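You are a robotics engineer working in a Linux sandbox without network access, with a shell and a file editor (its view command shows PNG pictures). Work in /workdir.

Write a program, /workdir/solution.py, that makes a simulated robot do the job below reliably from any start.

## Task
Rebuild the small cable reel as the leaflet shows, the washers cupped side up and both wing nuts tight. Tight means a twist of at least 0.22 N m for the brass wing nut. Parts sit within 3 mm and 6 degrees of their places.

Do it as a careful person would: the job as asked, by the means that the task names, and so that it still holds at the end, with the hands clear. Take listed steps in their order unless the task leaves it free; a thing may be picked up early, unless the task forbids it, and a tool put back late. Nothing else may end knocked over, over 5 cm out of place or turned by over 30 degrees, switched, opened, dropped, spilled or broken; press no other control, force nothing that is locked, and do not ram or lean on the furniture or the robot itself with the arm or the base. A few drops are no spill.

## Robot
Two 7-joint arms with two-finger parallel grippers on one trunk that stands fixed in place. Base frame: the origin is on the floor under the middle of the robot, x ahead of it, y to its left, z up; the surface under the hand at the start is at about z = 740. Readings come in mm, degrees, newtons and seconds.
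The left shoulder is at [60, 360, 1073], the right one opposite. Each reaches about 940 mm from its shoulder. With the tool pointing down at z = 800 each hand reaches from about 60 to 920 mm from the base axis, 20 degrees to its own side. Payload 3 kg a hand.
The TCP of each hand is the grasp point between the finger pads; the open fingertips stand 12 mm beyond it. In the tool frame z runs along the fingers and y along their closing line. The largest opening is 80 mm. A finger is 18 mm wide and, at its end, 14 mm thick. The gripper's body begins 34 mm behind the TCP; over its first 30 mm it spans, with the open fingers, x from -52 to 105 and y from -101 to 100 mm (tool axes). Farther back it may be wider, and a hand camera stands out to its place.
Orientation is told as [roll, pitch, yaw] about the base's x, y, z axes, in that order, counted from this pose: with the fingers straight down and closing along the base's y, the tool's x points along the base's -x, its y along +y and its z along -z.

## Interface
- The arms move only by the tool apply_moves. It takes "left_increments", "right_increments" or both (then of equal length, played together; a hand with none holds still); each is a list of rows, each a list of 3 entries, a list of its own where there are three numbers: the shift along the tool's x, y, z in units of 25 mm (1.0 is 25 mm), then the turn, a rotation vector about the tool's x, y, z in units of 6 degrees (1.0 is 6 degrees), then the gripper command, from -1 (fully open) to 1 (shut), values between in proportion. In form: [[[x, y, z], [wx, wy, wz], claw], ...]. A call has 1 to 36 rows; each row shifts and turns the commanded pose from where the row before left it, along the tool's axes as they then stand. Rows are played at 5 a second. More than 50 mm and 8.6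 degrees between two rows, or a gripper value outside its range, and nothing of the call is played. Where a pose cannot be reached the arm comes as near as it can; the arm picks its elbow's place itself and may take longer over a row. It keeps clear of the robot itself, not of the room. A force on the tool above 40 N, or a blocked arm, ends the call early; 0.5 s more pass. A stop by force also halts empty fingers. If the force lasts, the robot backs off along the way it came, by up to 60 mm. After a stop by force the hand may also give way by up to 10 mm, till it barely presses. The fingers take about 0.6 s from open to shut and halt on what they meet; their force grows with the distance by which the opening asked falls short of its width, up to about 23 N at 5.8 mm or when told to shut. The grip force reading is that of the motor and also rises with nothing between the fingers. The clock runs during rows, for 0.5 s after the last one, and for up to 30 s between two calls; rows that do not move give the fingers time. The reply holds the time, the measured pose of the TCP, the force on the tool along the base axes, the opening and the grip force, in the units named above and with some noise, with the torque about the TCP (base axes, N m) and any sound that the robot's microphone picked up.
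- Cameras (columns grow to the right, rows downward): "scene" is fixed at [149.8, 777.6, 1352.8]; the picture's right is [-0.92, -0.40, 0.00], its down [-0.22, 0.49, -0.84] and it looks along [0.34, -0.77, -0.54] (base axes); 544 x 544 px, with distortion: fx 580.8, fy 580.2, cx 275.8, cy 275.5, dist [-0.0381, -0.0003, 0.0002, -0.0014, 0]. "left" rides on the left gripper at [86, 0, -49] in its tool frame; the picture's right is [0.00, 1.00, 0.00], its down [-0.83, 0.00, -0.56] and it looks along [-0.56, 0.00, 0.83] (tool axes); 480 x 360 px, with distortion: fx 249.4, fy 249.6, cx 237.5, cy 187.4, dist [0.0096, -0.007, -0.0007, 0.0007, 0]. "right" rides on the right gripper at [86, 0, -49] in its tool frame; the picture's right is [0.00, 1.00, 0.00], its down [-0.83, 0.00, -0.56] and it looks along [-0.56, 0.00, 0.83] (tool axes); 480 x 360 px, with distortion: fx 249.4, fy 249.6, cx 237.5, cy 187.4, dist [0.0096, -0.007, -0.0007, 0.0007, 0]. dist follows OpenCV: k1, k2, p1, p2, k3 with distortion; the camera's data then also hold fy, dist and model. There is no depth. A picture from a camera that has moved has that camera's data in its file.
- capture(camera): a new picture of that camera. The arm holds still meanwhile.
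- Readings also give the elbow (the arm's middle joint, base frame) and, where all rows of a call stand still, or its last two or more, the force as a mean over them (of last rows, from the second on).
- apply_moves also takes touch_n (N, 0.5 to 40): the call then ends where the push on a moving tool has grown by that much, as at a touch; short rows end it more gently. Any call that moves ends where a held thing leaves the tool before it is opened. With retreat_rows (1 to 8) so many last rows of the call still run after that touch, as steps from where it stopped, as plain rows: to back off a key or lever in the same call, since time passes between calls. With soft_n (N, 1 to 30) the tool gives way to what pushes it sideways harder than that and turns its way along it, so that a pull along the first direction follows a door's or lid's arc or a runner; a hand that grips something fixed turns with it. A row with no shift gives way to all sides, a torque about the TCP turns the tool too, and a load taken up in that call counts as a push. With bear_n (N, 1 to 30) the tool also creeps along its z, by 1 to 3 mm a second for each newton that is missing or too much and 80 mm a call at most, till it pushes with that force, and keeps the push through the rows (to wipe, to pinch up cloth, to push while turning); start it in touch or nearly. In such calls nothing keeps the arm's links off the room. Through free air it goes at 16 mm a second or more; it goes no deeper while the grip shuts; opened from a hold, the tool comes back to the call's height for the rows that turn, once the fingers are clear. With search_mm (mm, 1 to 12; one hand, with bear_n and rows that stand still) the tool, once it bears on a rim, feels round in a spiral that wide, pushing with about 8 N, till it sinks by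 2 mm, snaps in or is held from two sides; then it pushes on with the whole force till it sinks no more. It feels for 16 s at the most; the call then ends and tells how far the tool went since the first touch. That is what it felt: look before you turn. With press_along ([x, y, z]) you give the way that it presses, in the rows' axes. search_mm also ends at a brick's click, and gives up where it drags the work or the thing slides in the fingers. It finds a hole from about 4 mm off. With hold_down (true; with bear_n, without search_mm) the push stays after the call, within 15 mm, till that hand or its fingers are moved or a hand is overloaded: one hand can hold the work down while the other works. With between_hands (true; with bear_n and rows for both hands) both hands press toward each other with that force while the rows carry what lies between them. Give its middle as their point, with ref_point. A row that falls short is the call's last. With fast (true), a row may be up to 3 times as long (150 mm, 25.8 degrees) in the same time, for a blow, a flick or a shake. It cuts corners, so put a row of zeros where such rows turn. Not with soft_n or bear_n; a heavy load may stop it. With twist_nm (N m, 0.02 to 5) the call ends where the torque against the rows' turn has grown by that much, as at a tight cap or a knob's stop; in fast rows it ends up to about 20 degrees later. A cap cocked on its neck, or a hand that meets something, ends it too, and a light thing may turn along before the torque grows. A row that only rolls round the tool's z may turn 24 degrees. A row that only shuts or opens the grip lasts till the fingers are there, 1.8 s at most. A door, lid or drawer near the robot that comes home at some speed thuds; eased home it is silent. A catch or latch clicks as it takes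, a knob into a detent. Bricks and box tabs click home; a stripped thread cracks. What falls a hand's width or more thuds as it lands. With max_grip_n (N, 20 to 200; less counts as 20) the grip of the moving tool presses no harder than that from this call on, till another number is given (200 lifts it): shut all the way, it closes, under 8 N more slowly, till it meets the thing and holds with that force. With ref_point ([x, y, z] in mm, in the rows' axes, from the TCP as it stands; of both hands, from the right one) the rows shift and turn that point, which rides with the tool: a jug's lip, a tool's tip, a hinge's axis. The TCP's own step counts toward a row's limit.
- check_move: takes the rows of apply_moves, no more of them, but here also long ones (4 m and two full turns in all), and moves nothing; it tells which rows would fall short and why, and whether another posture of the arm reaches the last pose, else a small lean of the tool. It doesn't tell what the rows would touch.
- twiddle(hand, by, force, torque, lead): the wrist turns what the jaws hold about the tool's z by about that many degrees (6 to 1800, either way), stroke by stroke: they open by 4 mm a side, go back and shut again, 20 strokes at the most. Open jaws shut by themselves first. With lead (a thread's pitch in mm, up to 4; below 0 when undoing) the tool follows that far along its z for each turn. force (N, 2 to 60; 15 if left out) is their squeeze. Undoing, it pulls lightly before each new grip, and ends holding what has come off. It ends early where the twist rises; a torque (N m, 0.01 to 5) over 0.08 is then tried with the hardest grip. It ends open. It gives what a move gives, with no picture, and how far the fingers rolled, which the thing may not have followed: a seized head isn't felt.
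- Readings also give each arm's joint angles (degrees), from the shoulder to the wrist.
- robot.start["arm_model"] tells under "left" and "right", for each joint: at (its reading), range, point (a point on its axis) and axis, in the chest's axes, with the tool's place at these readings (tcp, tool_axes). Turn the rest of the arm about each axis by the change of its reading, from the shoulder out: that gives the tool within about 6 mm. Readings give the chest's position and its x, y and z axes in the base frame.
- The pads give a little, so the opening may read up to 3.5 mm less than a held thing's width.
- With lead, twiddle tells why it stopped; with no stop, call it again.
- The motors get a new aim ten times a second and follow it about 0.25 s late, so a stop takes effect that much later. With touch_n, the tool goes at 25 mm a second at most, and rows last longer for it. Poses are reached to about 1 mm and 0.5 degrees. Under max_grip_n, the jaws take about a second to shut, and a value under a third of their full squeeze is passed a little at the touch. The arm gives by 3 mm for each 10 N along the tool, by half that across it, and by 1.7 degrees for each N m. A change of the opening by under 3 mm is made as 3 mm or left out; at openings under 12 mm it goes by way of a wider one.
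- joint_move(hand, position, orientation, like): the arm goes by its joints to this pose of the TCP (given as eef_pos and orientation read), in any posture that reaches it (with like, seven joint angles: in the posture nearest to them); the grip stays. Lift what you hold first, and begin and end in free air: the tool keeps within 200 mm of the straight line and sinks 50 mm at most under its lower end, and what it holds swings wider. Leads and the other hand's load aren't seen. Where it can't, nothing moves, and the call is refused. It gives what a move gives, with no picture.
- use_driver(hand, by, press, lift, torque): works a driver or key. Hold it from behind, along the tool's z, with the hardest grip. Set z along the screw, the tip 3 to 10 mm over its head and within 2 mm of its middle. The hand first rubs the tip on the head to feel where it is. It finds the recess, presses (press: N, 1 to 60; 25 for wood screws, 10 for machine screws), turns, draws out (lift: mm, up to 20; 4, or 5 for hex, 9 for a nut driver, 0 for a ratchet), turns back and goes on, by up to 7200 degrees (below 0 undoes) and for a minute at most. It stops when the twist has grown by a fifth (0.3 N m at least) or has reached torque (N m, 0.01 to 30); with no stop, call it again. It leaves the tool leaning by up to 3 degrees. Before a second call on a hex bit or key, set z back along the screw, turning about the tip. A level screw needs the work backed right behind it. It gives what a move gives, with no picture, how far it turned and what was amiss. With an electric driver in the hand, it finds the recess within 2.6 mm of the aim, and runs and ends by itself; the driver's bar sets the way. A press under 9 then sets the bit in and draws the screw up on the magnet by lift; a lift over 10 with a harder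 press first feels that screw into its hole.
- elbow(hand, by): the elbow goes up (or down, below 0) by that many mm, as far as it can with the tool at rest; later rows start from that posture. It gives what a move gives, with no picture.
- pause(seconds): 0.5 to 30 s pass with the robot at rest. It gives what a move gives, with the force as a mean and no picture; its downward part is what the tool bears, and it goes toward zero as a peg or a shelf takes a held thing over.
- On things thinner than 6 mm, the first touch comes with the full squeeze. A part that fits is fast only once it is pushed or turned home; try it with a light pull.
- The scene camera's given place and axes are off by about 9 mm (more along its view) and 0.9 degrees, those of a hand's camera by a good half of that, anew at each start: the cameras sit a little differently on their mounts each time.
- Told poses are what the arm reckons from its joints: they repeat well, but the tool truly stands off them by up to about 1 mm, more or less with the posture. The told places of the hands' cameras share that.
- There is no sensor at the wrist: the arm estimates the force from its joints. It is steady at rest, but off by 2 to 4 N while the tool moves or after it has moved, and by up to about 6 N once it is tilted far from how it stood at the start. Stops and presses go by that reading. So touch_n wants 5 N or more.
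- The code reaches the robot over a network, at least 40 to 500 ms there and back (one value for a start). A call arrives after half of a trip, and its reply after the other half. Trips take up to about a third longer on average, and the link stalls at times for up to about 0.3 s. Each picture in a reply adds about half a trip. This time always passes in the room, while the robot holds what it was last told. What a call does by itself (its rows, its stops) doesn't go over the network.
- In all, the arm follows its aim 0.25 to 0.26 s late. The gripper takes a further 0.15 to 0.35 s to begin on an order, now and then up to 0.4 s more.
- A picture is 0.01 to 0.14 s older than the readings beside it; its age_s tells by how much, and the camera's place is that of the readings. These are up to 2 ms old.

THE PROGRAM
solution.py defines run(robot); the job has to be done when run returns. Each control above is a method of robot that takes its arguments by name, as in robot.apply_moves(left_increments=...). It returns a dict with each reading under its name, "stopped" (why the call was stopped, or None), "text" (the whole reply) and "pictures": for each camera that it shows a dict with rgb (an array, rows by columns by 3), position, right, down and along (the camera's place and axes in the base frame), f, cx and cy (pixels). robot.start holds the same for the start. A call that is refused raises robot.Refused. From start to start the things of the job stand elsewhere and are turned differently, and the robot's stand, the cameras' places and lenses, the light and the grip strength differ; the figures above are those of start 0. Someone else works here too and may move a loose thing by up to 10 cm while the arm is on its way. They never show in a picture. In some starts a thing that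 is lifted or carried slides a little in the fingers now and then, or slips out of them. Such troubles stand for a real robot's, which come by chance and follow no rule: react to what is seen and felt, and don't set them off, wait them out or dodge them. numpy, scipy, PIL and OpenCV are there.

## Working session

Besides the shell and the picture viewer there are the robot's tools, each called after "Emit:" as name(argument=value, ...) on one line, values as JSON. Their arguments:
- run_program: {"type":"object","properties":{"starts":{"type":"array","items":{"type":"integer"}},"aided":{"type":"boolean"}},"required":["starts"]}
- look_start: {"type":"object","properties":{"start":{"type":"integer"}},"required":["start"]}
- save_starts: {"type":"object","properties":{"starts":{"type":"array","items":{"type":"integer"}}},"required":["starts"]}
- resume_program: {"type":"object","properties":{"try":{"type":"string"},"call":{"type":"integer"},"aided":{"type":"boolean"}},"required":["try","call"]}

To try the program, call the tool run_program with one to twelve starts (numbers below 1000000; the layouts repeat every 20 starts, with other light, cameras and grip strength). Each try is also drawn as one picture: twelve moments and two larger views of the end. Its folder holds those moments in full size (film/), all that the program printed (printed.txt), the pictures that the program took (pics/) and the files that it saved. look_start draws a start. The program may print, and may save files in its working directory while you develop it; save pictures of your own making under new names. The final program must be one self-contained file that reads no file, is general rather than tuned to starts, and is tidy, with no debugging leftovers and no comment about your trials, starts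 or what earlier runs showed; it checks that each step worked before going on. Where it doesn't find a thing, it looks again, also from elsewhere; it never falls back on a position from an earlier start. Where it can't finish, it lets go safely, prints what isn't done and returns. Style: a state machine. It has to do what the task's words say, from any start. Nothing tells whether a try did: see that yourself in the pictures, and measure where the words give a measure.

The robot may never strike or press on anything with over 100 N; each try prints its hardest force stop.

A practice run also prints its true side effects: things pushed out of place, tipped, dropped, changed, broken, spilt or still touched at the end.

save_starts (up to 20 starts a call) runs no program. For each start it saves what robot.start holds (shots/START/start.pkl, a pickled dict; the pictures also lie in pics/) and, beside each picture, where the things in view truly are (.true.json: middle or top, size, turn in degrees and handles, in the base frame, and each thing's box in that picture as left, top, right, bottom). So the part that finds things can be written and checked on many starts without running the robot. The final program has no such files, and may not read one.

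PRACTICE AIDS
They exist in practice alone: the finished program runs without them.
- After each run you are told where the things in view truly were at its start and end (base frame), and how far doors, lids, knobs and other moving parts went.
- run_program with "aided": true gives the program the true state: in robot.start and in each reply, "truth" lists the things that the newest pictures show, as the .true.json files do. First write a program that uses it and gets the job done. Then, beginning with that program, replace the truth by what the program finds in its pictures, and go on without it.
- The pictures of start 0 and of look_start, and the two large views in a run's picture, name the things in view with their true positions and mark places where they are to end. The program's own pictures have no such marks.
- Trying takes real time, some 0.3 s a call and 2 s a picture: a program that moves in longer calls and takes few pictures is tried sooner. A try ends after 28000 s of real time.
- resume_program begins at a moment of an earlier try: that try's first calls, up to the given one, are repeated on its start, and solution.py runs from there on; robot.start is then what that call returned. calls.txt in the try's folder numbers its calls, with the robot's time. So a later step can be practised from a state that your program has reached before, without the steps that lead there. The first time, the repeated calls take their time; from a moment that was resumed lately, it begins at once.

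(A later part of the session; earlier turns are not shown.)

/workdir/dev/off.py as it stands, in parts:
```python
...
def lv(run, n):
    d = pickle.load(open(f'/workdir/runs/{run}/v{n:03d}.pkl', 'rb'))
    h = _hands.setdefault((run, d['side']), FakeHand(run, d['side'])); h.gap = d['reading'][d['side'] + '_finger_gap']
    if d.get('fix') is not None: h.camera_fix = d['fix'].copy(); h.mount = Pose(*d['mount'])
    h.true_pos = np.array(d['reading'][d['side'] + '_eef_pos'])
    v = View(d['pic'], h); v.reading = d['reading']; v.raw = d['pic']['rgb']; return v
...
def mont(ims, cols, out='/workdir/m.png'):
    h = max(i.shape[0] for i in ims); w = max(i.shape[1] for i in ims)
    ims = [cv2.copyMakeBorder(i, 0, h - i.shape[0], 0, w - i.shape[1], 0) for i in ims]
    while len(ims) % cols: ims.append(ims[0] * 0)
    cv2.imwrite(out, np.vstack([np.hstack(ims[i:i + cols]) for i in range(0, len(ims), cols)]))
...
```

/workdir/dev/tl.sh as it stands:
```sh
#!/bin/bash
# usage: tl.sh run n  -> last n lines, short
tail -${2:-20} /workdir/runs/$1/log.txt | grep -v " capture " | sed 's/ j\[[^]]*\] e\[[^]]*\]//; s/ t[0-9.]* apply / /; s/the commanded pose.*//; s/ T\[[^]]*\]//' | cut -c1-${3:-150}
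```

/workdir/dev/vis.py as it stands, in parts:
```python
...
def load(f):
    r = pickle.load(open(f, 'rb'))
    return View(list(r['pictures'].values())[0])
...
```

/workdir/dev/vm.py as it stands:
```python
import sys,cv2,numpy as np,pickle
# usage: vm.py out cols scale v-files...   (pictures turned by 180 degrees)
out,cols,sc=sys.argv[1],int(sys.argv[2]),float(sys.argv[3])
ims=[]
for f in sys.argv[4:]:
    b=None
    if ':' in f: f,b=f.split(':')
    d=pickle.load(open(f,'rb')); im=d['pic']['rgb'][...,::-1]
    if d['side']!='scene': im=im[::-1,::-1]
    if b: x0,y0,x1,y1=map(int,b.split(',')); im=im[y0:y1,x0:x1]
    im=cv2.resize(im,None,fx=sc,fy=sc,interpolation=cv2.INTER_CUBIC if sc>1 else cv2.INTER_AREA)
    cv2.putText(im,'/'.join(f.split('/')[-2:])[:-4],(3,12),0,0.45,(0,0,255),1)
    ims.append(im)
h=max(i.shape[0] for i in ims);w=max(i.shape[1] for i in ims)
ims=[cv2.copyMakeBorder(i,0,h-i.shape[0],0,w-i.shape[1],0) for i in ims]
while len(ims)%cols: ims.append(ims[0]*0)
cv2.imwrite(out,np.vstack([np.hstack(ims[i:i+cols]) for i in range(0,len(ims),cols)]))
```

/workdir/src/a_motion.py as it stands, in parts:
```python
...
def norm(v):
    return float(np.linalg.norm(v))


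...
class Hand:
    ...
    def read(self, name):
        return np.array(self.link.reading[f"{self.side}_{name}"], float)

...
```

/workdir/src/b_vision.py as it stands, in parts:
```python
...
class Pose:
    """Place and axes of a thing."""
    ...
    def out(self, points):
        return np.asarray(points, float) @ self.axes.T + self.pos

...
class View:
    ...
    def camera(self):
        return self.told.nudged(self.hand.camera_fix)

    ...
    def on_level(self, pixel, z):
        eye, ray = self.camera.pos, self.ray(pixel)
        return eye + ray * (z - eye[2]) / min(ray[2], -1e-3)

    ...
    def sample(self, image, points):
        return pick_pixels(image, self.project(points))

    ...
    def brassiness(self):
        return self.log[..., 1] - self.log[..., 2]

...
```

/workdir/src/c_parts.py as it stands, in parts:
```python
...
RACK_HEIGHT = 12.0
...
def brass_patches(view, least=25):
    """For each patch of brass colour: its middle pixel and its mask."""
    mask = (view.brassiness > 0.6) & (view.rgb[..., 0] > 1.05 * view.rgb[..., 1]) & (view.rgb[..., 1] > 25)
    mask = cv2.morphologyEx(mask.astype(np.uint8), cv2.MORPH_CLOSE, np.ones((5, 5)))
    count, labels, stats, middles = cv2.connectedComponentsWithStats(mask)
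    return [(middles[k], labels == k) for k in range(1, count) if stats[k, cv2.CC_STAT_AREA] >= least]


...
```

View /workdir/start0/pics/000_scene.png

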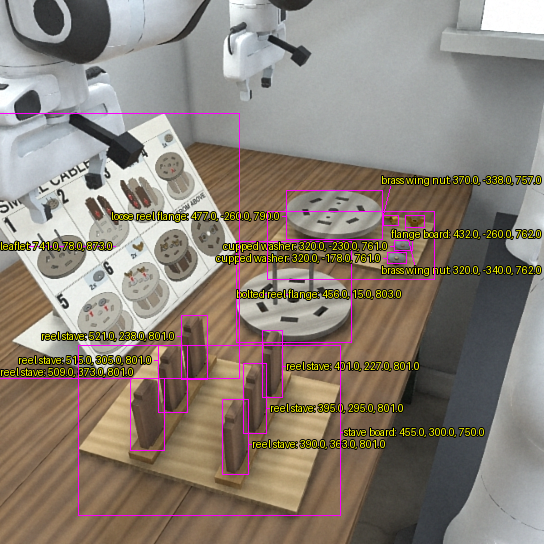

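```bash
cd /workdir && sed -n '464,590p' runs/025_start5/log.txt | grep -v " capture " | sed 's/ j\[[^]]*\] e\[[^]]*\]//; s/ t[0-9.]* apply / /; s/the commanded pose.*//' | cut -c1-175
```

```text
  stroke 7 [461.7 -40.  866.6] [-0.1 -0.4 15.2] 0.09 14.3
   #287 r n2 p[460.6,-40.7,866.5] o[0.0,-0.5,-6.0] F[1.4,0.8,1.8] T[0.02,-0.06,0.05] g14.3/33.6 
   #288 r n1 p[460.1,-39.9,866.4] o[-0.3,-0.1,-6.0] F[-1.4,1.0,1.2] T[-0.02,-0.09,0.05] g52.3/0.1 
   #289 r n25 p[460.1,-40.2,868.6] o[-0.1,0.2,174.2] F[-2.1,2.2,0.7] T[-0.25,-0.19,0.06] g52.3/0.1 
   #290 r n3 p[460.2,-40.1,870.2] o[0.3,-0.1,173.7] F[-1.4,1.4,1.2] T[-0.13,-0.12,-0.05] g52.3/0.1 
   #291 r n1 p[460.2,-40.2,870.2] o[0.3,-0.1,173.7] F[-0.8,0.9,1.4] T[-0.14,-0.1,-0.06] g14.3/33.0 
   #292 r n3 p[461.2,-40.4,866.5] o[0.1,0.1,173.7] F[-3.4,-3.1,21.1] T[0.06,0.0,-0.06] g14.3/33.2 
   #293 r n14 p[459.8,-39.9,866.5] o[0.0,-0.4,-5.4] F[-7.0,-1.6,20.2] T[-0.2,-0.01,0.14] g14.3/32.9 {'twist_nm': 0.4}
  stroke 8 [459.8 -39.9 866.5] [-7.  -1.6 20.2] 0.14 14.3
   #294 r n2 p[459.9,-39.9,866.5] o[0.0,-0.4,-5.4] F[-3.2,1.9,5.3] T[-0.14,-0.15,0.15] g14.3/33.2 
   #295 r n1 p[460.5,-40.8,865.3] o[0.1,-0.4,-5.9] F[-1.7,2.4,2.9] T[-0.32,-0.13,0.07] g52.3/0.0 
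   #296 r n25 p[460.3,-40.7,867.9] o[0.1,0.0,174.4] F[-0.6,0.4,1.0] T[-0.04,0.07,0.03] g52.3/0.0 
   #297 r n3 p[460.7,-40.6,869.5] o[0.1,0.0,173.5] F[-0.3,1.3,0.4] T[-0.14,0.07,0.0] g52.3/0.0 
   #298 r n1 p[460.7,-40.6,869.5] o[0.1,0.0,173.5] F[0.2,1.1,0.6] T[-0.17,0.08,-0.02] g14.3/32.9 
   #299 r n3 p[461.0,-41.0,866.4] o[0.0,0.1,173.6] F[-1.4,0.2,1.2] T[-0.03,0.01,-0.02] g14.3/32.8 
      >> stops so far: 1, the hardest at 41 N
      >> stopped in row 3 (right hand): the force on the tool passed its limit at 41 N (the readings are from after the stop); 
   #300 r n33 p[461.1,-40.6,866.4] o[0.0,0.0,-6.3] F[-1.4,0.6,1.5] T[-0.17,-0.23,-0.11] g14.3/33.2 {'twist_nm': 0.4}
      >> stops so far: 1, the hardest at 41 N
  stroke 9 [461.1 -40.6 866.4] [-1.4  0.6  1.5] -0.11 14.3
   #301 r n2 p[461.1,-40.6,866.4] o[0.0,0.0,-6.3] F[-1.3,0.6,1.5] T[-0.18,-0.21,-0.12] g14.3/32.6 
      >> stops so far: 1, the hardest at 41 N
   #302 r n1 p[461.1,-40.6,866.3] o[0.0,0.0,-6.3] F[-1.7,-0.1,1.4] T[-0.14,-0.25,-0.12] g52.3/0.1 
      >> stops so far: 1, the hardest at 41 N
   #303 r n25 p[461.4,-40.3,868.7] o[-0.2,0.0,173.5] F[-1.1,1.8,0.6] T[-0.1,-0.05,-0.06] g52.3/0.1 
      >> stops so far: 1, the hardest at 41 N
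   #304 r n3 p[460.5,-40.9,869.6] o[0.5,0.0,173.5] F[-1.0,1.3,0.6] T[0.02,-0.01,-0.06] g52.3/0.0 
      >> stops so far: 1, the hardest at 41 N
   #305 r n1 p[460.6,-41.0,869.6] o[0.5,0.0,173.5] F[-0.9,1.0,1.0] T[0.04,-0.05,-0.07] g13.9/32.9 
      >> stops so far: 1, the hardest at 41 N
   #306 r n3 p[460.6,-40.9,869.5] o[0.4,0.3,173.5] F[-7.8,-6.8,32.0] T[0.0,0.06,-0.05] g13.9/33.3 
      >> stops so far: 1, the hardest at 41 N
   #307 r n33 p[462.6,-41.1,869.0] o[0.2,-0.4,-6.5] F[-2.1,-5.2,22.8] T[-0.18,-0.08,-0.11] g13.9/33.2 {'twist_nm': 0.4}
      >> stops so far: 1, the hardest at 41 N
  stroke 10 [462.6 -41.1 869. ] [-2.1 -5.2 22.8] -0.11 13.9
   #308 r n2 p[461.4,-41.2,869.1] o[0.0,-0.3,-6.6] F[2.1,-0.8,1.3] T[-0.17,-0.13,-0.17] g13.9/33.0 
      >> stops so far: 1, the hardest at 41 N
   #309 r n1 p[460.2,-41.1,867.9] o[0.0,-0.2,-6.6] F[-0.4,1.2,-0.2] T[-0.23,-0.03,-0.07] g52.9/0.0 
      >> stops so far: 1, the hardest at 41 N
   #310 r n25 p[460.7,-40.9,868.1] o[0.1,0.2,173.7] F[-1.6,-0.9,1.6] T[0.04,-0.16,-0.07] g52.9/0.1 
      >> stops so far: 1, the hardest at 41 N
   #311 r n3 p[460.5,-40.8,869.2] o[-0.2,-0.1,173.7] F[-0.8,0.3,1.3] T[-0.06,-0.11,-0.11] g52.9/0.0 
      >> stops so far: 1, the hardest at 41 N
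   #312 r n1 p[460.5,-40.9,869.2] o[-0.2,-0.1,173.7] F[-0.7,-0.4,1.1] T[-0.06,-0.12,-0.11] g13.9/32.6 
      >> stops so far: 1, the hardest at 41 N
   #313 r n3 p[460.6,-40.9,868.8] o[-0.2,0.1,173.7] F[-8.1,-6.8,31.6] T[-0.18,-0.14,-0.1] g13.9/32.9 
      >> stops so far: 1, the hardest at 41 N
   #314 r n32 p[461.1,-40.5,868.5] o[0.0,-0.3,-6.2] F[-5.0,-5.5,22.9] T[0.06,-0.08,0.04] g13.9/32.8 {'twist_nm': 0.4}
      >> stops so far: 1, the hardest at 41 N
  stroke 11 [461.1 -40.5 868.5] [-5.  -5.5 22.9] 0.04 13.9
   #315 r n2 p[461.1,-40.5,868.5] o[-0.1,-0.2,-6.3] F[1.8,-0.5,1.5] T[0.03,-0.21,-0.03] g13.9/33.1 
      >> stops so far: 1, the hardest at 41 N
   #316 r n1 p[459.4,-40.6,867.3] o[-0.1,-0.2,-6.3] F[0.1,0.1,-0.9] T[-0.03,-0.01,-0.06] g52.9/0.1 
      >> stops so far: 1, the hardest at 41 N
   #317 r n25 p[460.5,-40.5,867.4] o[0.0,0.2,173.7] F[-1.6,2.2,0.4] T[-0.35,-0.23,0.14] g52.9/0.0 
      >> stops so far: 1, the hardest at 41 N
   #318 r n3 p[459.9,-41.0,869.2] o[0.0,0.2,173.7] F[-1.2,1.7,-0.1] T[-0.23,-0.18,0.04] g52.9/0.0 
      >> stops so far: 1, the hardest at 41 N
   #319 r n1 p[460.3,-40.6,869.1] o[0.3,-0.1,173.7] F[-1.3,0.8,0.3] T[-0.11,-0.16,0.02] g13.9/33.2 
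      >> stops so far: 1, the hardest at 41 N
   #320 r n3 p[461.0,-40.4,868.3] o[0.2,-0.1,173.8] F[-1.5,0.5,-0.2] T[-0.16,-0.19,0.12] g13.9/33.0 
      >> stops so far: 2, the hardest at 43 N
      >> stopped in row 3 (right hand): the force on the tool passed its limit at 43 N (the readings are from after the stop); 
   #321 r n33 p[460.7,-40.5,868.4] o[0.0,-0.2,-6.2] F[-2.5,0.5,0.8] T[-0.01,-0.31,0.24] g14.3/33.1 {'twist_nm': 0.4}
      >> stops so far: 2, the hardest at 43 N
  stroke 12 [460.7 -40.5 868.4] [-2.5  0.5  0.8] 0.24 14.3
   #322 r n2 p[460.8,-40.5,868.4] o[0.0,-0.2,-6.2] F[-4.0,-0.4,2.5] T[-0.11,-0.28,0.25] g14.3/33.3 
      >> stops so far: 2, the hardest at 43 N
   #323 r n1 p[460.8,-40.5,868.4] o[0.0,-0.2,-6.2] F[-1.9,0.6,0.6] T[-0.05,-0.27,0.17] g52.3/0.1 
      >> stops so far: 2, the hardest at 43 N
   #324 r n25 p[461.5,-40.2,868.2] o[0.1,0.4,173.9] F[-1.0,-0.2,0.3] T[0.02,-0.2,-0.08] g52.3/0.1 
      >> stops so far: 2, the hardest at 43 N
   #325 r n3 p[460.4,-40.1,869.2] o[0.1,-0.3,173.3] F[-0.5,0.5,0.5] T[-0.01,-0.16,-0.08] g52.3/0.0 
      >> stops so far: 2, the hardest at 43 N
   #326 r n1 p[459.9,-40.4,869.2] o[-0.1,-0.3,173.8] F[-0.1,1.1,0.5] T[0.12,-0.18,0.18] g14.3/32.9 
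      >> stops so far: 2, the hardest at 43 N
   #327 r n3 p[460.1,-40.3,868.5] o[0.0,-0.3,174.0] F[-0.3,-0.4,0.9] T[0.01,-0.07,0.09] g14.3/32.7 
      >> stops so far: 3, the hardest at 45 N
      >> stopped in row 3 (right hand): the force on the tool passed its limit at 45 N (the readings are from after the stop); 
   #328 r n33 p[461.0,-40.7,868.3] o[-0.1,-0.3,-6.4] F[-0.4,1.2,1.0] T[-0.3,0.08,0.02] g14.3/33.3 {'twist_nm': 0.4}
      >> stops so far: 3, the hardest at 45 N
  stroke 13 [461.  -40.7 868.3] [-0.4  1.2  1. ] 0.02 14.3
   #329 r n2 p[461.0,-40.7,868.3] o[-0.1,-0.3,-6.3] F[0.6,1.6,0.1] T[-0.22,0.04,0.02] g14.1/32.6 
      >> stops so far: 3, the hardest at 45 N
   #330 r n1 p[460.8,-40.8,867.5] o[-0.1,-0.3,-6.3] F[0.0,2.0,0.6] T[-0.2,0.09,-0.02] g52.1/0.1 
      >> stops so far: 3, the hardest at 45 N
   #331 r n25 p[460.7,-40.3,870.3] o[0.1,0.0,173.5] F[0.9,-0.5,1.1] T[0.03,0.1,-0.02] g52.1/0.1 
      >> stops so far: 3, the hardest at 45 N
   #332 r n3 p[460.8,-40.4,869.4] o[0.1,0.0,173.5] F[0.8,-0.5,1.8] T[0.03,0.1,0.01] g52.1/0.1 
      >> stops so far: 3, the hardest at 45 N
   #333 r n1 p[460.8,-40.6,869.4] o[0.1,0.0,173.6] F[0.9,-0.7,1.8] T[0.01,0.08,0.11] g14.3/33.0 
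      >> stops so far: 3, the hardest at 45 N
   #334 r n3 p[461.0,-40.2,868.3] o[0.1,0.3,173.8] F[-3.1,-5.4,24.9] T[-0.06,0.07,0.14] g14.3/32.7 
      >> stops so far: 3, the hardest at 45 N
   #335 r n33 p[460.9,-40.3,868.2] o[-0.1,0.3,159.5] F[-2.4,-0.2,2.9] T[-0.21,-0.2,0.1] g14.3/33.1 {'twist_nm': 0.4}
      >> stops so far: 3, the hardest at 45 N
      >> stopped in row 4 (right hand): the torque grew by the amount asked; 
   #336 r n3 p[461.4,-40.2,868.2] o[-0.2,0.5,159.6] F[-7.3,-5.9,28.3] T[-0.28,-0.19,0.18] g14.3/33.3 
      >> stops so far: 3, the hardest at 45 N
   #337 r n4 p[462.2,-39.9,868.3] o[-0.2,0.6,154.3] F[-7.2,-3.7,27.4] T[-0.57,-0.12,0.6] g14.5/32.6 
      >> stops so far: 3, the hardest at 45 N
   #338 r n4 p[461.8,-38.8,868.2] o[-0.5,0.9,148.0] F[-3.9,-1.9,27.1] T[-0.16,-0.2,0.29] g14.5/32.9 
      >> stops so far: 3, the hardest at 45 N
   #339 r n4 p[462.0,-38.7,868.2] o[-0.4,0.7,142.5] F[-4.2,-0.8,26.7] T[-0.22,-0.33,0.65] g14.7/33.2 
      >> stops so far: 3, the hardest at 45 N
   #340 r n4 p[462.6,-37.7,868.3] o[-0.3,0.8,136.5] F[-4.6,-1.7,24.9] T[-0.15,-0.16,0.54] g14.7/32.9 
      >> stops so far: 3, the hardest at 45 N
  twists [0.   0.   0.57 0.26 0.62 0.51] [-4.6 -1.7 24.9]
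  stroke 14 [462.6 -37.7 868.3] [-4.6 -1.7 24.9] 0.54 14.7
   #341 r n2 p[461.2,-40.3,868.2] o[-0.1,0.6,135.6] F[0.6,0.6,0.2] T[0.01,-0.15,0.13] g14.5/33.1 
      >> stops so far: 3, the hardest at 45 N
   #342 r n1 p[461.3,-40.4,868.2] o[-0.1,0.1,135.1] F[-0.6,-1.2,-0.4] T[0.06,-0.18,-0.03] g52.5/0.2 
      >> stops so far: 3, the hardest at 45 N
   #343 r n4 p[461.2,-40.7,912.9] o[-0.1,0.1,135.1] F[-1.1,-0.2,-0.7] T[-0.01,-0.02,-0.14] g52.5/0.1 
      >> stops so far: 3, the hardest at 45 N
   NEW 344 bolted reel flange [428. -34. 803.] -11.0 0
   NEW 344 reel stave [409.  21. 797.] -71.0 0
   NEW 344 reel stave [466.  10. 797.] -131.0 0
   NEW 344 reel stave [485. -45. 797.] 168.0 0
   NEW 344 reel stave [446. -89. 797.] -72.0 0
   NEW 344 reel stave [389. -77. 797.] 49.0 0
   NEW 344 reel stave [371. -22. 797.] -12.0 0
  reel seen [-1.36 -7.5  -0.21] 2.27 0.45
TROUBLE the reel is not where it was
```

```bash
cd /workdir && ls runs/025_start0 | grep -v "^v\|^state" ; grep -n "STATE find_nut" runs/025_start0/log.txt; dev/tl.sh 025_start0 62 140
```

```text
calls.txt
film
film.png
log.txt
pics
printed.txt
solution.py
308:STATE find_nut after call 177
  reel seen [0.05 0.16 0.35] 0.04 0.93
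   #171 r n5 p[432.3,-10.4,886.3] o[0.5,1.4,58.3] F[-2.4,-0.2,1.5] g34.4/22.7 
   #172 r n3 p[433.1,-9.9,877.4] o[0.5,1.4,58.3] F[-1.8,1.5,2.2] g34.4/23.1 
   #173 r n10 p[432.9,-9.8,863.5] o[0.9,1.1,58.3] F[-2.2,-0.4,2.8] g34.4/22.8 {'touch_n': 5.0}
  off [0.48 0.09 0.27]
  held washer [ 0.12 -0.01  4.37] [ 0.02  0.02 -1.  ] 0.47
   #175 r n1 p[432.7,-9.8,863.6] o[0.7,0.7,58.3] F[-2.0,-0.5,2.5] g46.2/0.0 
   #176 r n5 p[432.5,-9.9,907.9] o[0.7,0.7,58.3] F[-2.2,-0.7,1.7] g46.2/0.2 
  washer placed [0.34 0.03 0.09] 0.67 0.98
STATE find_nut after call 177
   #178 r n10 p[340.4,-312.9,933.8] o[0.0,19.4,54.7] F[-3.4,-0.2,-0.2] g46.2/0.0 
  nuts [array([ 319.92, -340.37,  757.  ]), array([ 367.19, -337.38,  757.  ])]
STATE take_nut after call 179
   #180 r n9 p[373.2,-337.6,832.8] o[0.1,4.4,4.2] F[-0.7,0.5,1.7] g46.2/0.1 
   #182 r n14 p[366.1,-331.1,832.4] o[0.4,4.2,94.2] F[-1.6,-0.8,1.9] g46.2/0.1 
  nut found [ 367.7  -336.73  755.51] 86.7 138.38 -0.32 0.053982828
  nut grip 62.75 [ 383.88 -341.36  761.92] 10.11 False 2 6.0
   #184 r n14 p[383.6,-342.2,794.1] o[0.1,0.1,10.5] F[-0.8,-0.2,2.1] g19.2/0.0 
  nut seen [ 0.74 -0.12 -0.96] 0.052231252
   #186 r n4 p[384.5,-341.8,780.7] o[0.1,0.1,10.5] F[-2.0,0.6,2.1] g19.2/0.1 
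   #187 r n7 p[385.2,-341.7,762.3] o[-0.4,0.0,10.5] F[-0.2,1.5,1.3] g19.2/0.0 {'touch_n': 5.0}
  down [ 0.48 -0.15  0.38]
   #188 r n1 p[385.1,-341.6,762.4] o[-0.3,0.0,11.0] F[-0.5,1.6,1.2] g9.6/22.9 
   #189 r n4 p[384.3,-341.3,782.2] o[-0.3,0.0,11.0] F[0.3,-0.4,0.4] g9.6/23.3 
   NEW 190 brass wing nut [ 367. -336.  777.] 135.0 90
  held nut [23.31  2.16  7.52] [-0.83  0.56 -0.03] [0.53 0.8  0.29] 0.04622832
STATE lay_nut after call 190
   #191 r n29 p[461.4,-252.8,808.5] o[-0.1,-0.1,178.1] F[-2.2,-0.3,1.5] g9.6/22.7 
   #192 r n8 p[462.0,-252.1,796.9] o[-0.1,-0.1,178.6] F[-1.7,1.3,4.8] g9.6/23.0 {'touch_n': 5.0}
  down [-0.13  0.07 -2.68]
   #193 r n1 p[462.4,-253.0,796.3] o[0.0,-0.1,178.6] F[-1.9,0.3,2.7] g21.8/0.1 
   #194 r n6 p[462.6,-252.4,851.1] o[-0.1,-0.1,178.6] F[-3.1,0.1,2.6] g21.8/0.0 
STATE take_nut after call 194
   #195 r n24 p[483.6,-259.4,868.9] o[0.1,4.3,13.4] F[-1.6,1.4,1.7] g21.8/0.1 
   NEW 196 brass wing nut [ 478. -262.  792.] -57.0 90
   #197 r n14 p[475.4,-254.5,868.9] o[0.3,4.3,103.4] F[-2.0,-1.8,2.5] g21.8/0.0 
  nut found [ 478.78 -262.17  791.05] 89.82 -56.89 -0.32 0.019592088
  nut grip -2.01 [ 473.76 -265.45  796.  ] 36.53 True 0 0.84
   #199 r n12 p[473.2,-266.2,828.1] o[-0.1,0.2,32.9] F[-0.9,-0.2,1.5] g45.9/0.1 
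  nut seen [-0.35 -0.28  0.42] 0.017162563
   #201 r n4 p[473.3,-265.4,814.2] o[0.2,-0.1,33.3] F[-2.8,-1.4,1.7] g45.9/0.0 
   #202 r n4 p[473.8,-266.3,803.6] o[0.2,-0.1,33.3] F[-2.0,-1.1,1.3] g45.9/0.0 
   #203 r n7 p[473.8,-265.6,796.4] o[0.0,0.0,33.0] F[-1.4,-0.3,1.5] g45.9/0.1 {'touch_n': 5.0}
      >> stopped in row 7 (right hand): the force on the tool changed by as much as was asked; 
  down [0.4  0.13 0.4 ]
   #204 r n1 p[473.7,-265.3,796.4] o[0.0,0.0,33.0] F[-1.2,-0.5,1.4] g36.3/23.1 
   #205 r n4 p[473.3,-265.6,816.0] o[0.0,0.0,33.0] F[-1.6,0.4,1.7] g0.0/16.2 
      >> stopped in row 4 (right hand): the held thing left the tool; 
TROUBLE the right hand did not get through: stopped in row 4 (right hand): the held thing left the tool; 
   NEW 206 brass wing nut [ 470. -269.  791.] -46.0 122
```

```bash
cd /workdir && for r in 010_start3 025_start4; do echo == $r; tail -22 runs/$r/log.txt | grep -v " capture " | sed 's/ j\[[^]]*\] e\[[^]]*\]//; s/ T\[[^]]*\]//; s/ F\[[^]]*\]//' | cut -c1-170; done; grep -h "held seen" runs/025_*/log.txt | awk '{$1="";$2="";print}' | tr -d '[]' | awk '{ if (($1>2.0||$1<-2.0||$3>2.0||$3<-2.0||$5>3||$5<-3)) print }'
```

```text
== 010_start3
  off [-0.14 -0.64 13.4 ]
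   #80 t150.5 apply l n5 p[553.7,12.8,836.6] o[0.2,0.5,3.2] g45.1/38.3 j[36,29,-1,115,1,36,38] {'touch_n': 12.0}
  short -0.4 [-0.07  0.76 -0.4 ]
   #81 t152.2 apply l n1 p[553.6,13.2,835.4] o[0.2,0.4,3.2] g54.2/0.0 j[36,29,-1,115,1,36,38] 
   #82 t154.0 apply l n5 p[553.6,13.2,895.7] o[0.2,0.5,3.2] g54.2/0.1 j[36,23,-1,115,1,43,38] 
  placed seen [-0.27  0.52 -0.53] [0.13 0.17 0.19] 0.87
STATE take_stave after call 83
   #84 t157.9 apply l n13 p[716.4,313.8,891.2] o[0.1,0.0,13.4] g54.2/0.1 j[12,31,-9,102,6,47,14] 
  stave seen [ 0.33  0.2  -0.63] 0.04 0.93
   #86 t160.1 apply l n5 p[718.2,315.0,866.9] o[0.1,0.0,13.4] g54.2/0.1 j[12,34,-8,102,7,45,13] 
   #87 t162.1 apply l n6 p[716.6,315.1,841.2] o[0.1,0.0,13.4] g54.2/0.1 j[11,36,-8,102,7,42,13] {'touch_n': 8.0}
   #88 t164.1 apply l n1 p[717.1,314.9,841.0] o[0.0,0.3,13.3] g45.1/38.7 j[11,37,-8,102,7,42,13] 
   #89 t165.7 apply l n4 p[717.5,315.4,857.2] o[0.0,0.3,13.3] g45.1/38.6 j[11,35,-8,102,7,44,13] 
STATE set_stave after call 89
   #90 t169.0 apply l n22 p[643.9,115.2,975.8] o[-0.3,0.4,-60.2] g9.9/0.0 j[17,20,7,105,-3,55,-36] 
      >> heard: thud
      >> stopped in row 13 (left hand): the held thing left the tool; the commanded pose is now the measured one
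TROUBLE the left hand did not get through: stopped in row 13 (left hand): the held thing left the tool; the commanded pose is now the measured one
== 025_start4
   #50 t96.8 apply l n5 p[723.8,44.4,895.9] o[-0.2,0.6,-178.7] g54.5/0.0 
   NEW 51 reel stave [720.  44. 797.] -179.0 0
  placed seen [-0.6  -0.12 -1.03] [ 0.03 -0.01 -0.27] 0.94
STATE take_stave after call 51
   #52 t103.8 apply l n28 p[560.0,388.2,889.9] o[0.0,0.0,7.8] g54.5/0.0 
  stave seen [-1.05 -0.3  -0.58] -0.05 0.88
   #54 t106.1 apply l n5 p[561.1,388.5,866.2] o[0.0,0.0,7.8] g54.5/0.1 
   #55 t108.1 apply l n6 p[561.0,389.3,841.0] o[0.0,0.0,8.3] g54.5/0.2 {'touch_n': 8.0}
   #56 t110.1 apply l n1 p[560.9,389.3,841.1] o[0.1,0.0,8.3] g45.3/27.1 
   #57 t111.7 apply l n4 p[561.0,389.1,856.4] o[0.0,0.0,8.3] g45.3/27.0 
STATE set_stave after call 57
   #58 t113.9 apply l n21 p[595.3,310.1,973.7] o[-0.3,0.0,-26.0] g18.9/0.1 
      >> heard: thud
      >> stopped in row 8 (left hand): the held thing left the tool; the commanded pose is now the measured one
TROUBLE the left hand did not get through: stopped in row 8 (left hand): the held thing left the tool; the commanded pose is now the measured one
   NEW 59 reel stave [676. 349. 771.] 3.0 73
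   NEW 59 reel stave [757. 343. 760.] -168.0 100
   NEW 60 reel stave [763. 344. 755.] -180.0 90
   0.21 -0.05 -5.27 -0.07 -0.53 0.02 0.77
   0.82 0.25 -2.71 -0.17 -0.77 0.02 0.78
   0.77 0.34 -3.97 -0.04 -0.53 0.05 0.93
  -0.7 -0.09 0.32  0.12 6.25 -0.09 0.39
   1.43 -0.49 2.85 0.24 2.26 0.04 0.43
  -1.78 1.01 -2.19 -0. -0.94 0.02 0.38
```

```bash
cd /workdir && ls runs/010_start3/v*.pkl | tail -3; python3 dev/vm.py m.png 2 1.0 runs/025_start4/v059.pkl runs/010_start3/v091.pkl; python3 - <<'E'
import cv2,numpy as np
ims=[cv2.resize(cv2.imread(f'/workdir/shots/{k}/pics/000_left.png')[::-1,::-1],(240,180),interpolation=cv2.INTER_AREA) for k in range(20)]
cv2.imwrite('/workdir/m2.png',np.vstack([np.hstack(ims[i:i+5]) for i in range(0,20,5)]))
E
```

```text
runs/010_start3/v085.pkl
runs/010_start3/v091.pkl
runs/010_start3/v092.pkl
```

View /workdir/m.png

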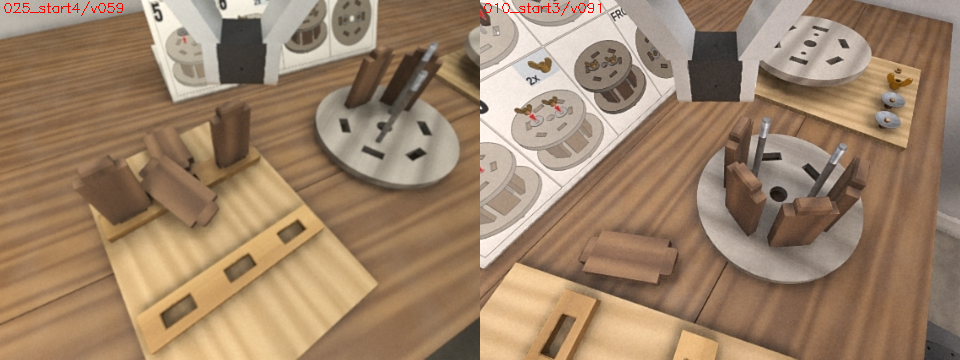

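View /workdir/m2.png

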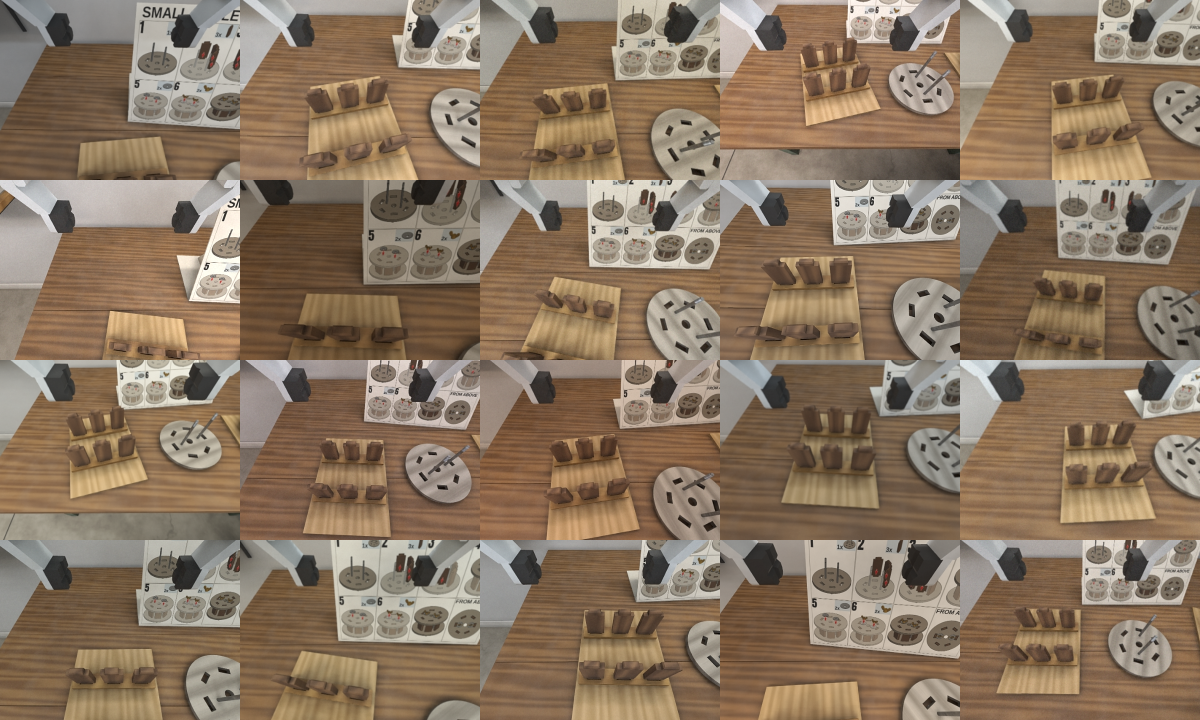

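```bash
cd /workdir && cat > dev/c1.py <<'E'
exec(open('/workdir/dev/off.py').read())
ims=[]
for run,n in (('025_start4',59),('010_start3',91)):
    d=pickle.load(open(f'/workdir/runs/{run}/v{n:03d}.pkl','rb')); im=d['pic']['rgb'][::-1,::-1].astype(np.float32)
    L=np.log(cv2.GaussianBlur(im,(0,0),1.5)+2)
    rg=L[...,0]-L[...,1]; gb=L[...,1]-L[...,2]
    y=L[...,1]-0.55*L[...,0]-0.45*L[...,2]
    ims.append(cv2.applyColorMap(np.clip((y-np.median(y))*255/0.12+128,0,255).astype(np.uint8),cv2.COLORMAP_JET))
    pts={'025_start4':{'stave':(180,190),'stave2':(228,140),'table':(330,220),'table2':(60,250),'board':(260,215),'bar':(210,290),'flange':(350,150)},'010_start3':{'stave':(150,255),'stave2':(320,220),'table':(230,290),'table2':(420,200),'board':(60,300),'flange':(260,240)}}[run]
    for k,(u,v) in pts.items(): print(run,k,im[v-4:v+5,u-4:u+5].mean((0,1)).round(),'rg %.3f gb %.3f y %.3f'%(rg[v-4:v+5,u-4:u+5].mean(),gb[v-4:v+5,u-4:u+5].mean(),y[v-4:v+5,u-4:u+5].mean()))
mont(ims,2)
E
python3 dev/c1.py
```

```text
025_start4 stave [128.  99.  77.] rg 0.253 gb 0.250 y -0.027
025_start4 stave2 [106.  77.  54.] rg 0.305 gb 0.341 y -0.014
025_start4 table [140. 111.  83.] rg 0.228 gb 0.285 y 0.003
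025_start4 table2 [175. 135.  92.] rg 0.257 gb 0.379 y 0.029
025_start4 board [204. 172. 124.] rg 0.172 gb 0.323 y 0.051
025_start4 bar [208. 163. 105.] rg 0.239 gb 0.432 y 0.063
025_start4 flange [165. 156. 141.] rg 0.055 gb 0.098 y 0.014
010_start3 stave [149. 113.  89.] rg 0.275 gb 0.230 y -0.047
010_start3 stave2 [110.  78.  58.] rg 0.333 gb 0.284 y -0.055
010_start3 table [135. 104.  82.] rg 0.255 gb 0.243 y -0.031
010_start3 table2 [136. 100.  74.] rg 0.301 gb 0.292 y -0.035
010_start3 board [232. 191. 143.] rg 0.190 gb 0.288 y 0.025
010_start3 flange [161. 149. 138.] rg 0.082 gb 0.074 y -0.012
```

View /workdir/m.png

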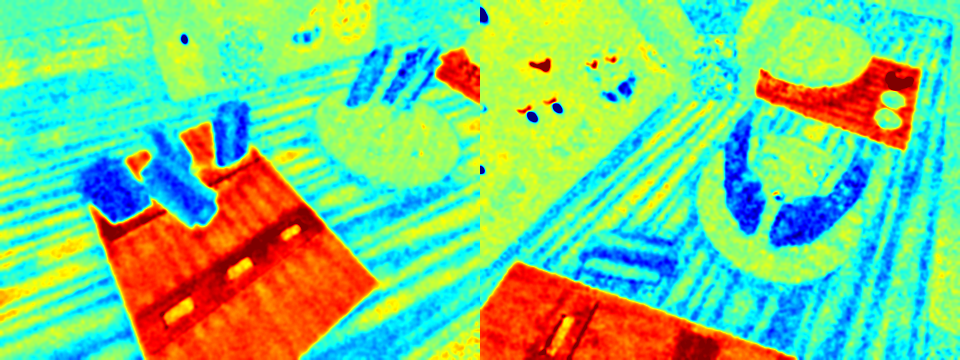

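```bash
cd /workdir && grep -n "nuts \[" -B2 runs/025_start6/log.txt | cut -c1-200; cat > dev/c2.py <<'E'
exec(open('/workdir/dev/off.py').read())
import re
ims=[]
for run in ('025_start6','025_start0','025_start5'):
    L=open(f'/workdir/runs/{run}/log.txt').read()
    n=int(re.search(r'#(\d+) capture right\n(?:   NEW.*\n)*  nuts',L).group(1))
    v=lv(run,n)
    for pix,mask in brass_patches(v,40):
        p=v.on_level(pix,757); sc=v.focal[0]/norm(p-v.camera.pos)
        print(run,n,p,'area mm2',round(mask.sum()/sc**2),'gb',np.percentile(v.brassiness[mask],[50,90]).round(2),'rg',np.median((v.log[...,0]-v.log[...,1])[mask]).round(2),'g',np.median(v.rgb[...,1][mask]).round())
    if run=='025_start6':
        ims+= [np.ascontiguousarray(v.raw[::-1,::-1,::-1]), cv2.applyColorMap(np.clip(v.brassiness*255,0,255).astype(np.uint8)[::-1,::-1],cv2.COLORMAP_JET)]
mont(ims,2)
E
python3 dev/c2.py
```

```text
309-   #178 t324.5 apply r n10 p[390.3,-362.5,933.4] o[-0.1,19.3,45.2] F[0.1,-0.1,-1.3] T[-0.16,0.15,0.01] g46.1/0.1 j[22,-17,-18,157,-21,56,-25] e[54,-390,1398] 
310-   #179 capture right
311:  nuts [array([ 388.58, -389.58,  757.  ]), array([ 370.69, -334.88,  757.  ]), array([ 493.1 , -307.43,  757.  ])]
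025_start6 179 [ 388.58 -389.58  757.  ] area mm2 524 gb [0.94 1.15] rg 0.25 g 123.0
025_start6 179 [ 370.69 -334.88  757.  ] area mm2 387 gb [0.86 1.22] rg 0.26 g 93.0
025_start6 179 [ 493.1  -307.43  757.  ] area mm2 159 gb [0.6  0.61] rg 0.33 g 68.0
025_start0 179 [ 319.92 -340.37  757.  ] area mm2 317 gb [0.75 1.13] rg 0.21 g 113.0
025_start0 179 [ 367.19 -337.38  757.  ] area mm2 496 gb [0.9  1.07] rg 0.2 g 135.0
025_start5 191 [ 371.26 -394.49  757.  ] area mm2 502 gb [0.88 1.01] rg 0.2 g 146.0
025_start5 191 [ 358.13 -327.06  757.  ] area mm2 480 gb [0.87 0.99] rg 0.2 g 131.0
```

View /workdir/m.png

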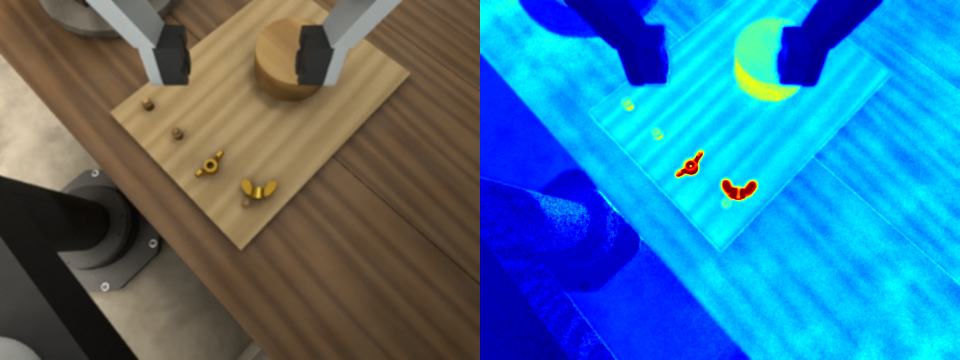

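```bash
cd /workdir && cat > dev/c3.py <<'E'
exec(open('/workdir/dev/off.py').read())
def st(run,n):
    def un(x):
        if isinstance(x, tuple) and x[0] == 'POSE': return Pose(x[1], x[2])
        if isinstance(x, tuple) and x[0] == 'ARR': return np.array(x[1])
        if isinstance(x, list): return [un(y) for y in x]
        if isinstance(x, dict): return {k: un(y) for k, y in x.items()}
        return x
    return un(eval(open(f'/workdir/runs/{run}/state{n:03d}.txt').read()))['job']
run='025_start5'
rack=st(run,115)['rack']; print(rack.pos,rack.yaw)
import re
L=open(f'/workdir/runs/{run}/log.txt').read()
ns=[int(x) for x in re.findall(r'#(\d+) capture left\n(?:   NEW.*\n)*  stave seen',L)]; print(ns)
ims=[]
for n,xc in ((ns[3],-60),(ns[5],-60),(ns[5],60)):
    v=lv(run,n)
    xs=np.arange(-30,30,0.25); ys=np.arange(-112,112,0.25)
    X,Y=np.meshgrid(xs,ys,indexing='ij'); P=rack.out(np.stack([X+xc,Y,0*X+RACK_HEIGHT],-1))
    im=np.stack([v.sample(v.raw[...,c].astype(np.float32),P) for c in (2,1,0)],-1).astype(np.uint8).copy()
    for x in range(-30,30,10): cv2.line(im,(0,int((x+30)*4)),(12,int((x+30)*4)),(0,0,255),1); cv2.line(im,(440,int((x+30)*4)),(456,int((x+30)*4)),(0,0,255),1)
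    for y in range(-110,111,10): cv2.line(im,(int((y+112)*4),110),(int((y+112)*4),130),(0,0,255),1)
    ims.append(im)
mont(ims,1)
E
python3 dev/c3.py
```

```text
[466.74 282.13 748.76] -6.440366873438716
[21, 37, 53, 69, 85, 101]
```

View /workdir/m.png

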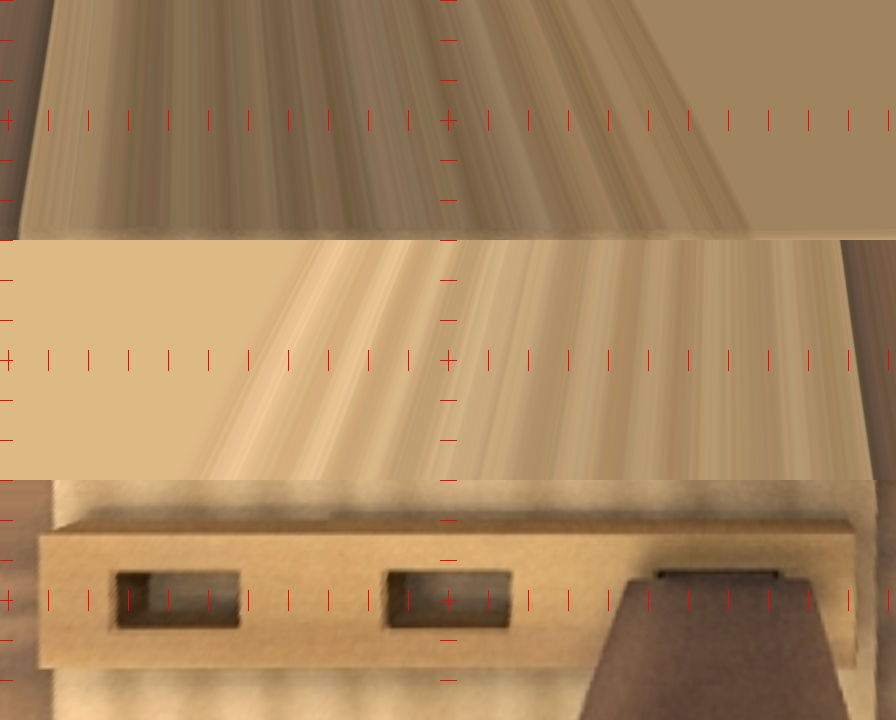

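```bash
cd /workdir && for r in 025_start2 025_start7; do tail -24 runs/$r/log.txt | grep "capture\|seen\|short\|off" | cut -c1-120; done; python3 - <<'E'
import re,subprocess
fs=[]
for run in ('025_start2','025_start7'):
    L=open(f'/workdir/runs/{run}/log.txt').read()
    ns=[int(x) for x in re.findall(r'#(\d+) capture left\n(?:   NEW.*\n)*  base seen',L)][-2:]
    fs+=[f'runs/{run}/v{n:03d}.pkl:100,20,380,300' for n in ns]
subprocess.run(['python3','dev/vm.py','m.png','4','1.0']+fs)
E
```

```text
  stave seen [-0.61 -0.48 -0.28] 0.01 0.82
   #59 capture left
  base seen [ 0.19 -0.32  0.21] -0.06 1.0
  held seen [0.75 0.12 0.26] [-0.24 -1.59 -0.03] 0.62
   #61 capture left
  base seen [-0.24  0.36 -0.22] -0.03 0.99
  held seen [ 0.22  0.01 -0.58] [ 0.   -0.4   0.04] 0.73
  off [-0.46  0.02 18.52]
  off [ 0.72  0.23 12.53]
  short 2.02 [-0.17  0.4   2.07]
   #65 capture left
   #66 capture right
  stave seen [-0.85 -0.13 -0.31] -0.08 0.88
   #107 capture left
  base seen [-0.33  0.68  0.12] 0.06 1.0
  held seen [ 1.43 -0.49  2.85] [0.24 2.26 0.04] 0.43
   #109 capture left
  base seen [ 0.5  -0.37  0.07] -0.1 0.89
  held seen [-1.78  1.01 -2.19] [-0.   -0.94  0.02] 0.38
  off [-0.04  0.38 17.8 ]
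  off [ 0.16  0.03 13.1 ]
  short 2.5 [ 0.42 -0.02  2.5 ]
   #113 capture left
   #114 capture right
```

View /workdir/m.png

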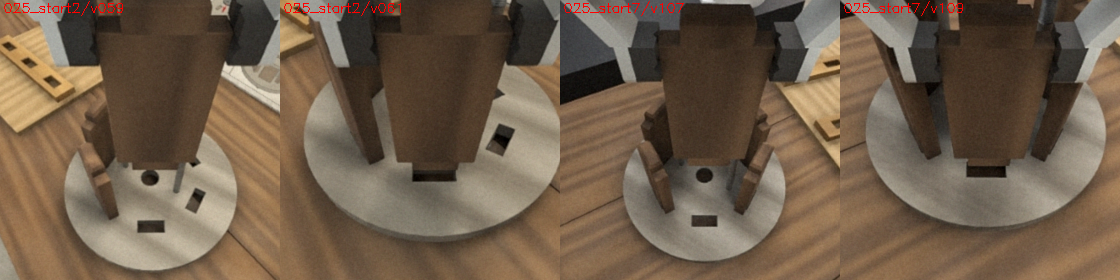

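```bash
cd /workdir && python3 - <<'E'
import json,numpy as np
for k in range(20):
    T=json.load(open(f'shots/{k}/pics/000_scene.true.json'))['things']
    g=lambda n:[t for t in T if n in t['name']]
    b=g('bolted')[0]; l=g('leaflet')[0]; r=g('stave board')[0]; f=g('loose')[0]; y=g('flange board')[0]
    c=lambda t:np.array(t['centre'])
    if k==0: print(l, g('washer')[0], y)
    print(k,c(b)[:2].astype(int),'leaf',(c(l)-c(b))[:2].astype(int),int(l['yaw']),'rack',(c(r)-c(b))[:2].astype(int),int(r['yaw']),'top',(c(f)-c(b))[:2].astype(int),int(y['yaw']),'wash',[w['tilt'] for w in g('washer')],'nuts',[n['tilt'] for n in g('nut')])
E
```

```text
{'name': 'leaflet', 'centre': [741.0, 78.0, 873.0], 'size': [420.0, 193.0, 265.0], 'yaw': -93.0, 'tilt': 0, 'foot_top_z': [740.0, 1005.0], 'box': [-5, 113, 239, 378]} {'name': 'cupped washer', 'centre': [320.0, -178.0, 761.0], 'size': [36.0, 36.0, 5.0], 'yaw': -90.0, 'tilt': 0, 'foot_top_z': [759.0, 764.0], 'box': [387, 252, 406, 263]} {'name': 'flange board', 'centre': [432.0, -260.0, 762.0], 'size': [220.0, 300.0, 44.0], 'yaw': -90.0, 'tilt': 0, 'foot_top_z': [740.0, 784.0], 'box': [267, 211, 434, 279]}
0 [456  15] leaf [285  63] -93 rack [ -1 285] -85 top [  21 -275] -90 wash [0, 0] nuts [90, 0]
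1 [568  23] leaf [286 -61] -91 rack [-19 296] -78 top [  31 -257] -82 wash [0, 0] nuts [90, 90]
2 [451  83] leaf [319 -27] -88 rack [ 39 301] -83 top [  92 -274] -88 wash [0, 0] nuts [0, 90]Traceback (most recent call last):
  File "<stdin>", line 5, in <module>
IndexError: list index out of range
```

```bash
cd /workdir && python3 - <<'E'
import json,numpy as np,glob
for k in range(2,20):
    T={}
    for f in glob.glob(f'shots/{k}/pics/*.true.json'):
        for t in json.load(open(f))['things']: T[(t['name'],tuple(t['centre']))]=t
    T=list(T.values())
    g=lambda n:[t for t in T if n in t['name']] or [dict(centre=[0,0,0],yaw=0,tilt=-1)]
    b=g('bolted')[0]; l=g('leaflet')[0]; r=g('stave board')[0]; f=g('loose')[0]; y=g('flange board')[0]
    c=lambda t:np.array(t['centre'])
    print(k,c(b)[:2].astype(int),'leaf',(c(l)-c(b))[:2].astype(int),int(l['yaw']),'rack',(c(r)-c(b))[:2].astype(int),int(r['yaw']),'top',(c(f)-c(b))[:2].astype(int),int(y['yaw']),'w',[w['tilt'] for w in g('washer')],'n',[n['tilt'] for n in g('nut')])
E
```

```text
2 [451  83] leaf [319 -27] -88 rack [ 39 301] -83 top [  92 -274] -88 w [0, 0] n [0, 90]
3 [615  16] leaf [-615  -16] 0 rack [ 39 283] -77 top [  64 -277] -90 w [0, 0] n [0, 87]
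4 [661  43] leaf [-661  -43] 0 rack [-28 287] -82 top [  -2 -308] -88 w [0, 0] n [90, 90]
5 [429 -28] leaf [316 -67] -93 rack [ 38 310] -97 top [  52 -307] -104 w [0, 0] n [90, 90]
6 [463 -34] leaf [325  37] -89 rack [ 48 280] -92 top [  64 -276] -90 w [0, 0] n [0, 90]
7 [465  36] leaf [279  49] -91 rack [-22 294] -101 top [  46 -301] -91 w [0, 0] n [90, 90]
8 [460  69] leaf [338  42] -85 rack [ 24 286] -88 top [  54 -270] -90 w [0, 0] n [90, 90]
9 [430  15] leaf [308 135] -95 rack [  6 305] -97 top [  39 -278] -79 w [0, 0] n [90, 90]
10 [745  25] leaf [-745  -25] 0 rack [-11 299] -76 top [  32 -285] -90 w [0, 0] n [86, 90]
11 [506 104] leaf [-506 -104] 0 rack [-23 275] -92 top [  41 -299] -91 w [0, 0] n [90, 90]
12 [425  27] leaf [381 -37] -85 rack [ 75 277] -82 top [ 139 -283] -88 w [0, 0] n [90, 90]
13 [541  10] leaf [279 -51] -86 rack [ 20 307] -93 top [  37 -246] -85 w [0, 0] n [0, 0]
14 [620  -7] leaf [-620    7] 0 rack [  3 261] -88 top [  50 -252] -90 w [0, 0] n [90, 0]
15 [454 -19] leaf [301 -12] -91 rack [-30 277] -89 top [  52 -284] -97 w [0, 0] n [91, 90]
16 [385 -83] leaf [348  75] -91 rack [ 59 302] -98 top [ 125 -266] -89 w [0, 0] n [90, 90]
17 [502 104] leaf [299   4] -87 rack [ -1 281] -91 top [  29 -289] -87 w [0, 0] n [94, 90]
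18 [483 -88] leaf [273  98] -96 rack [-61 288] -87 top [  -7 -279] -94 w [0, 0] n [87, 90]
19 [598 -18] leaf [288 -28] -90 rack [ 12 303] -91 top [  37 -342] -110 w [0, 0] n [90, 90]
```

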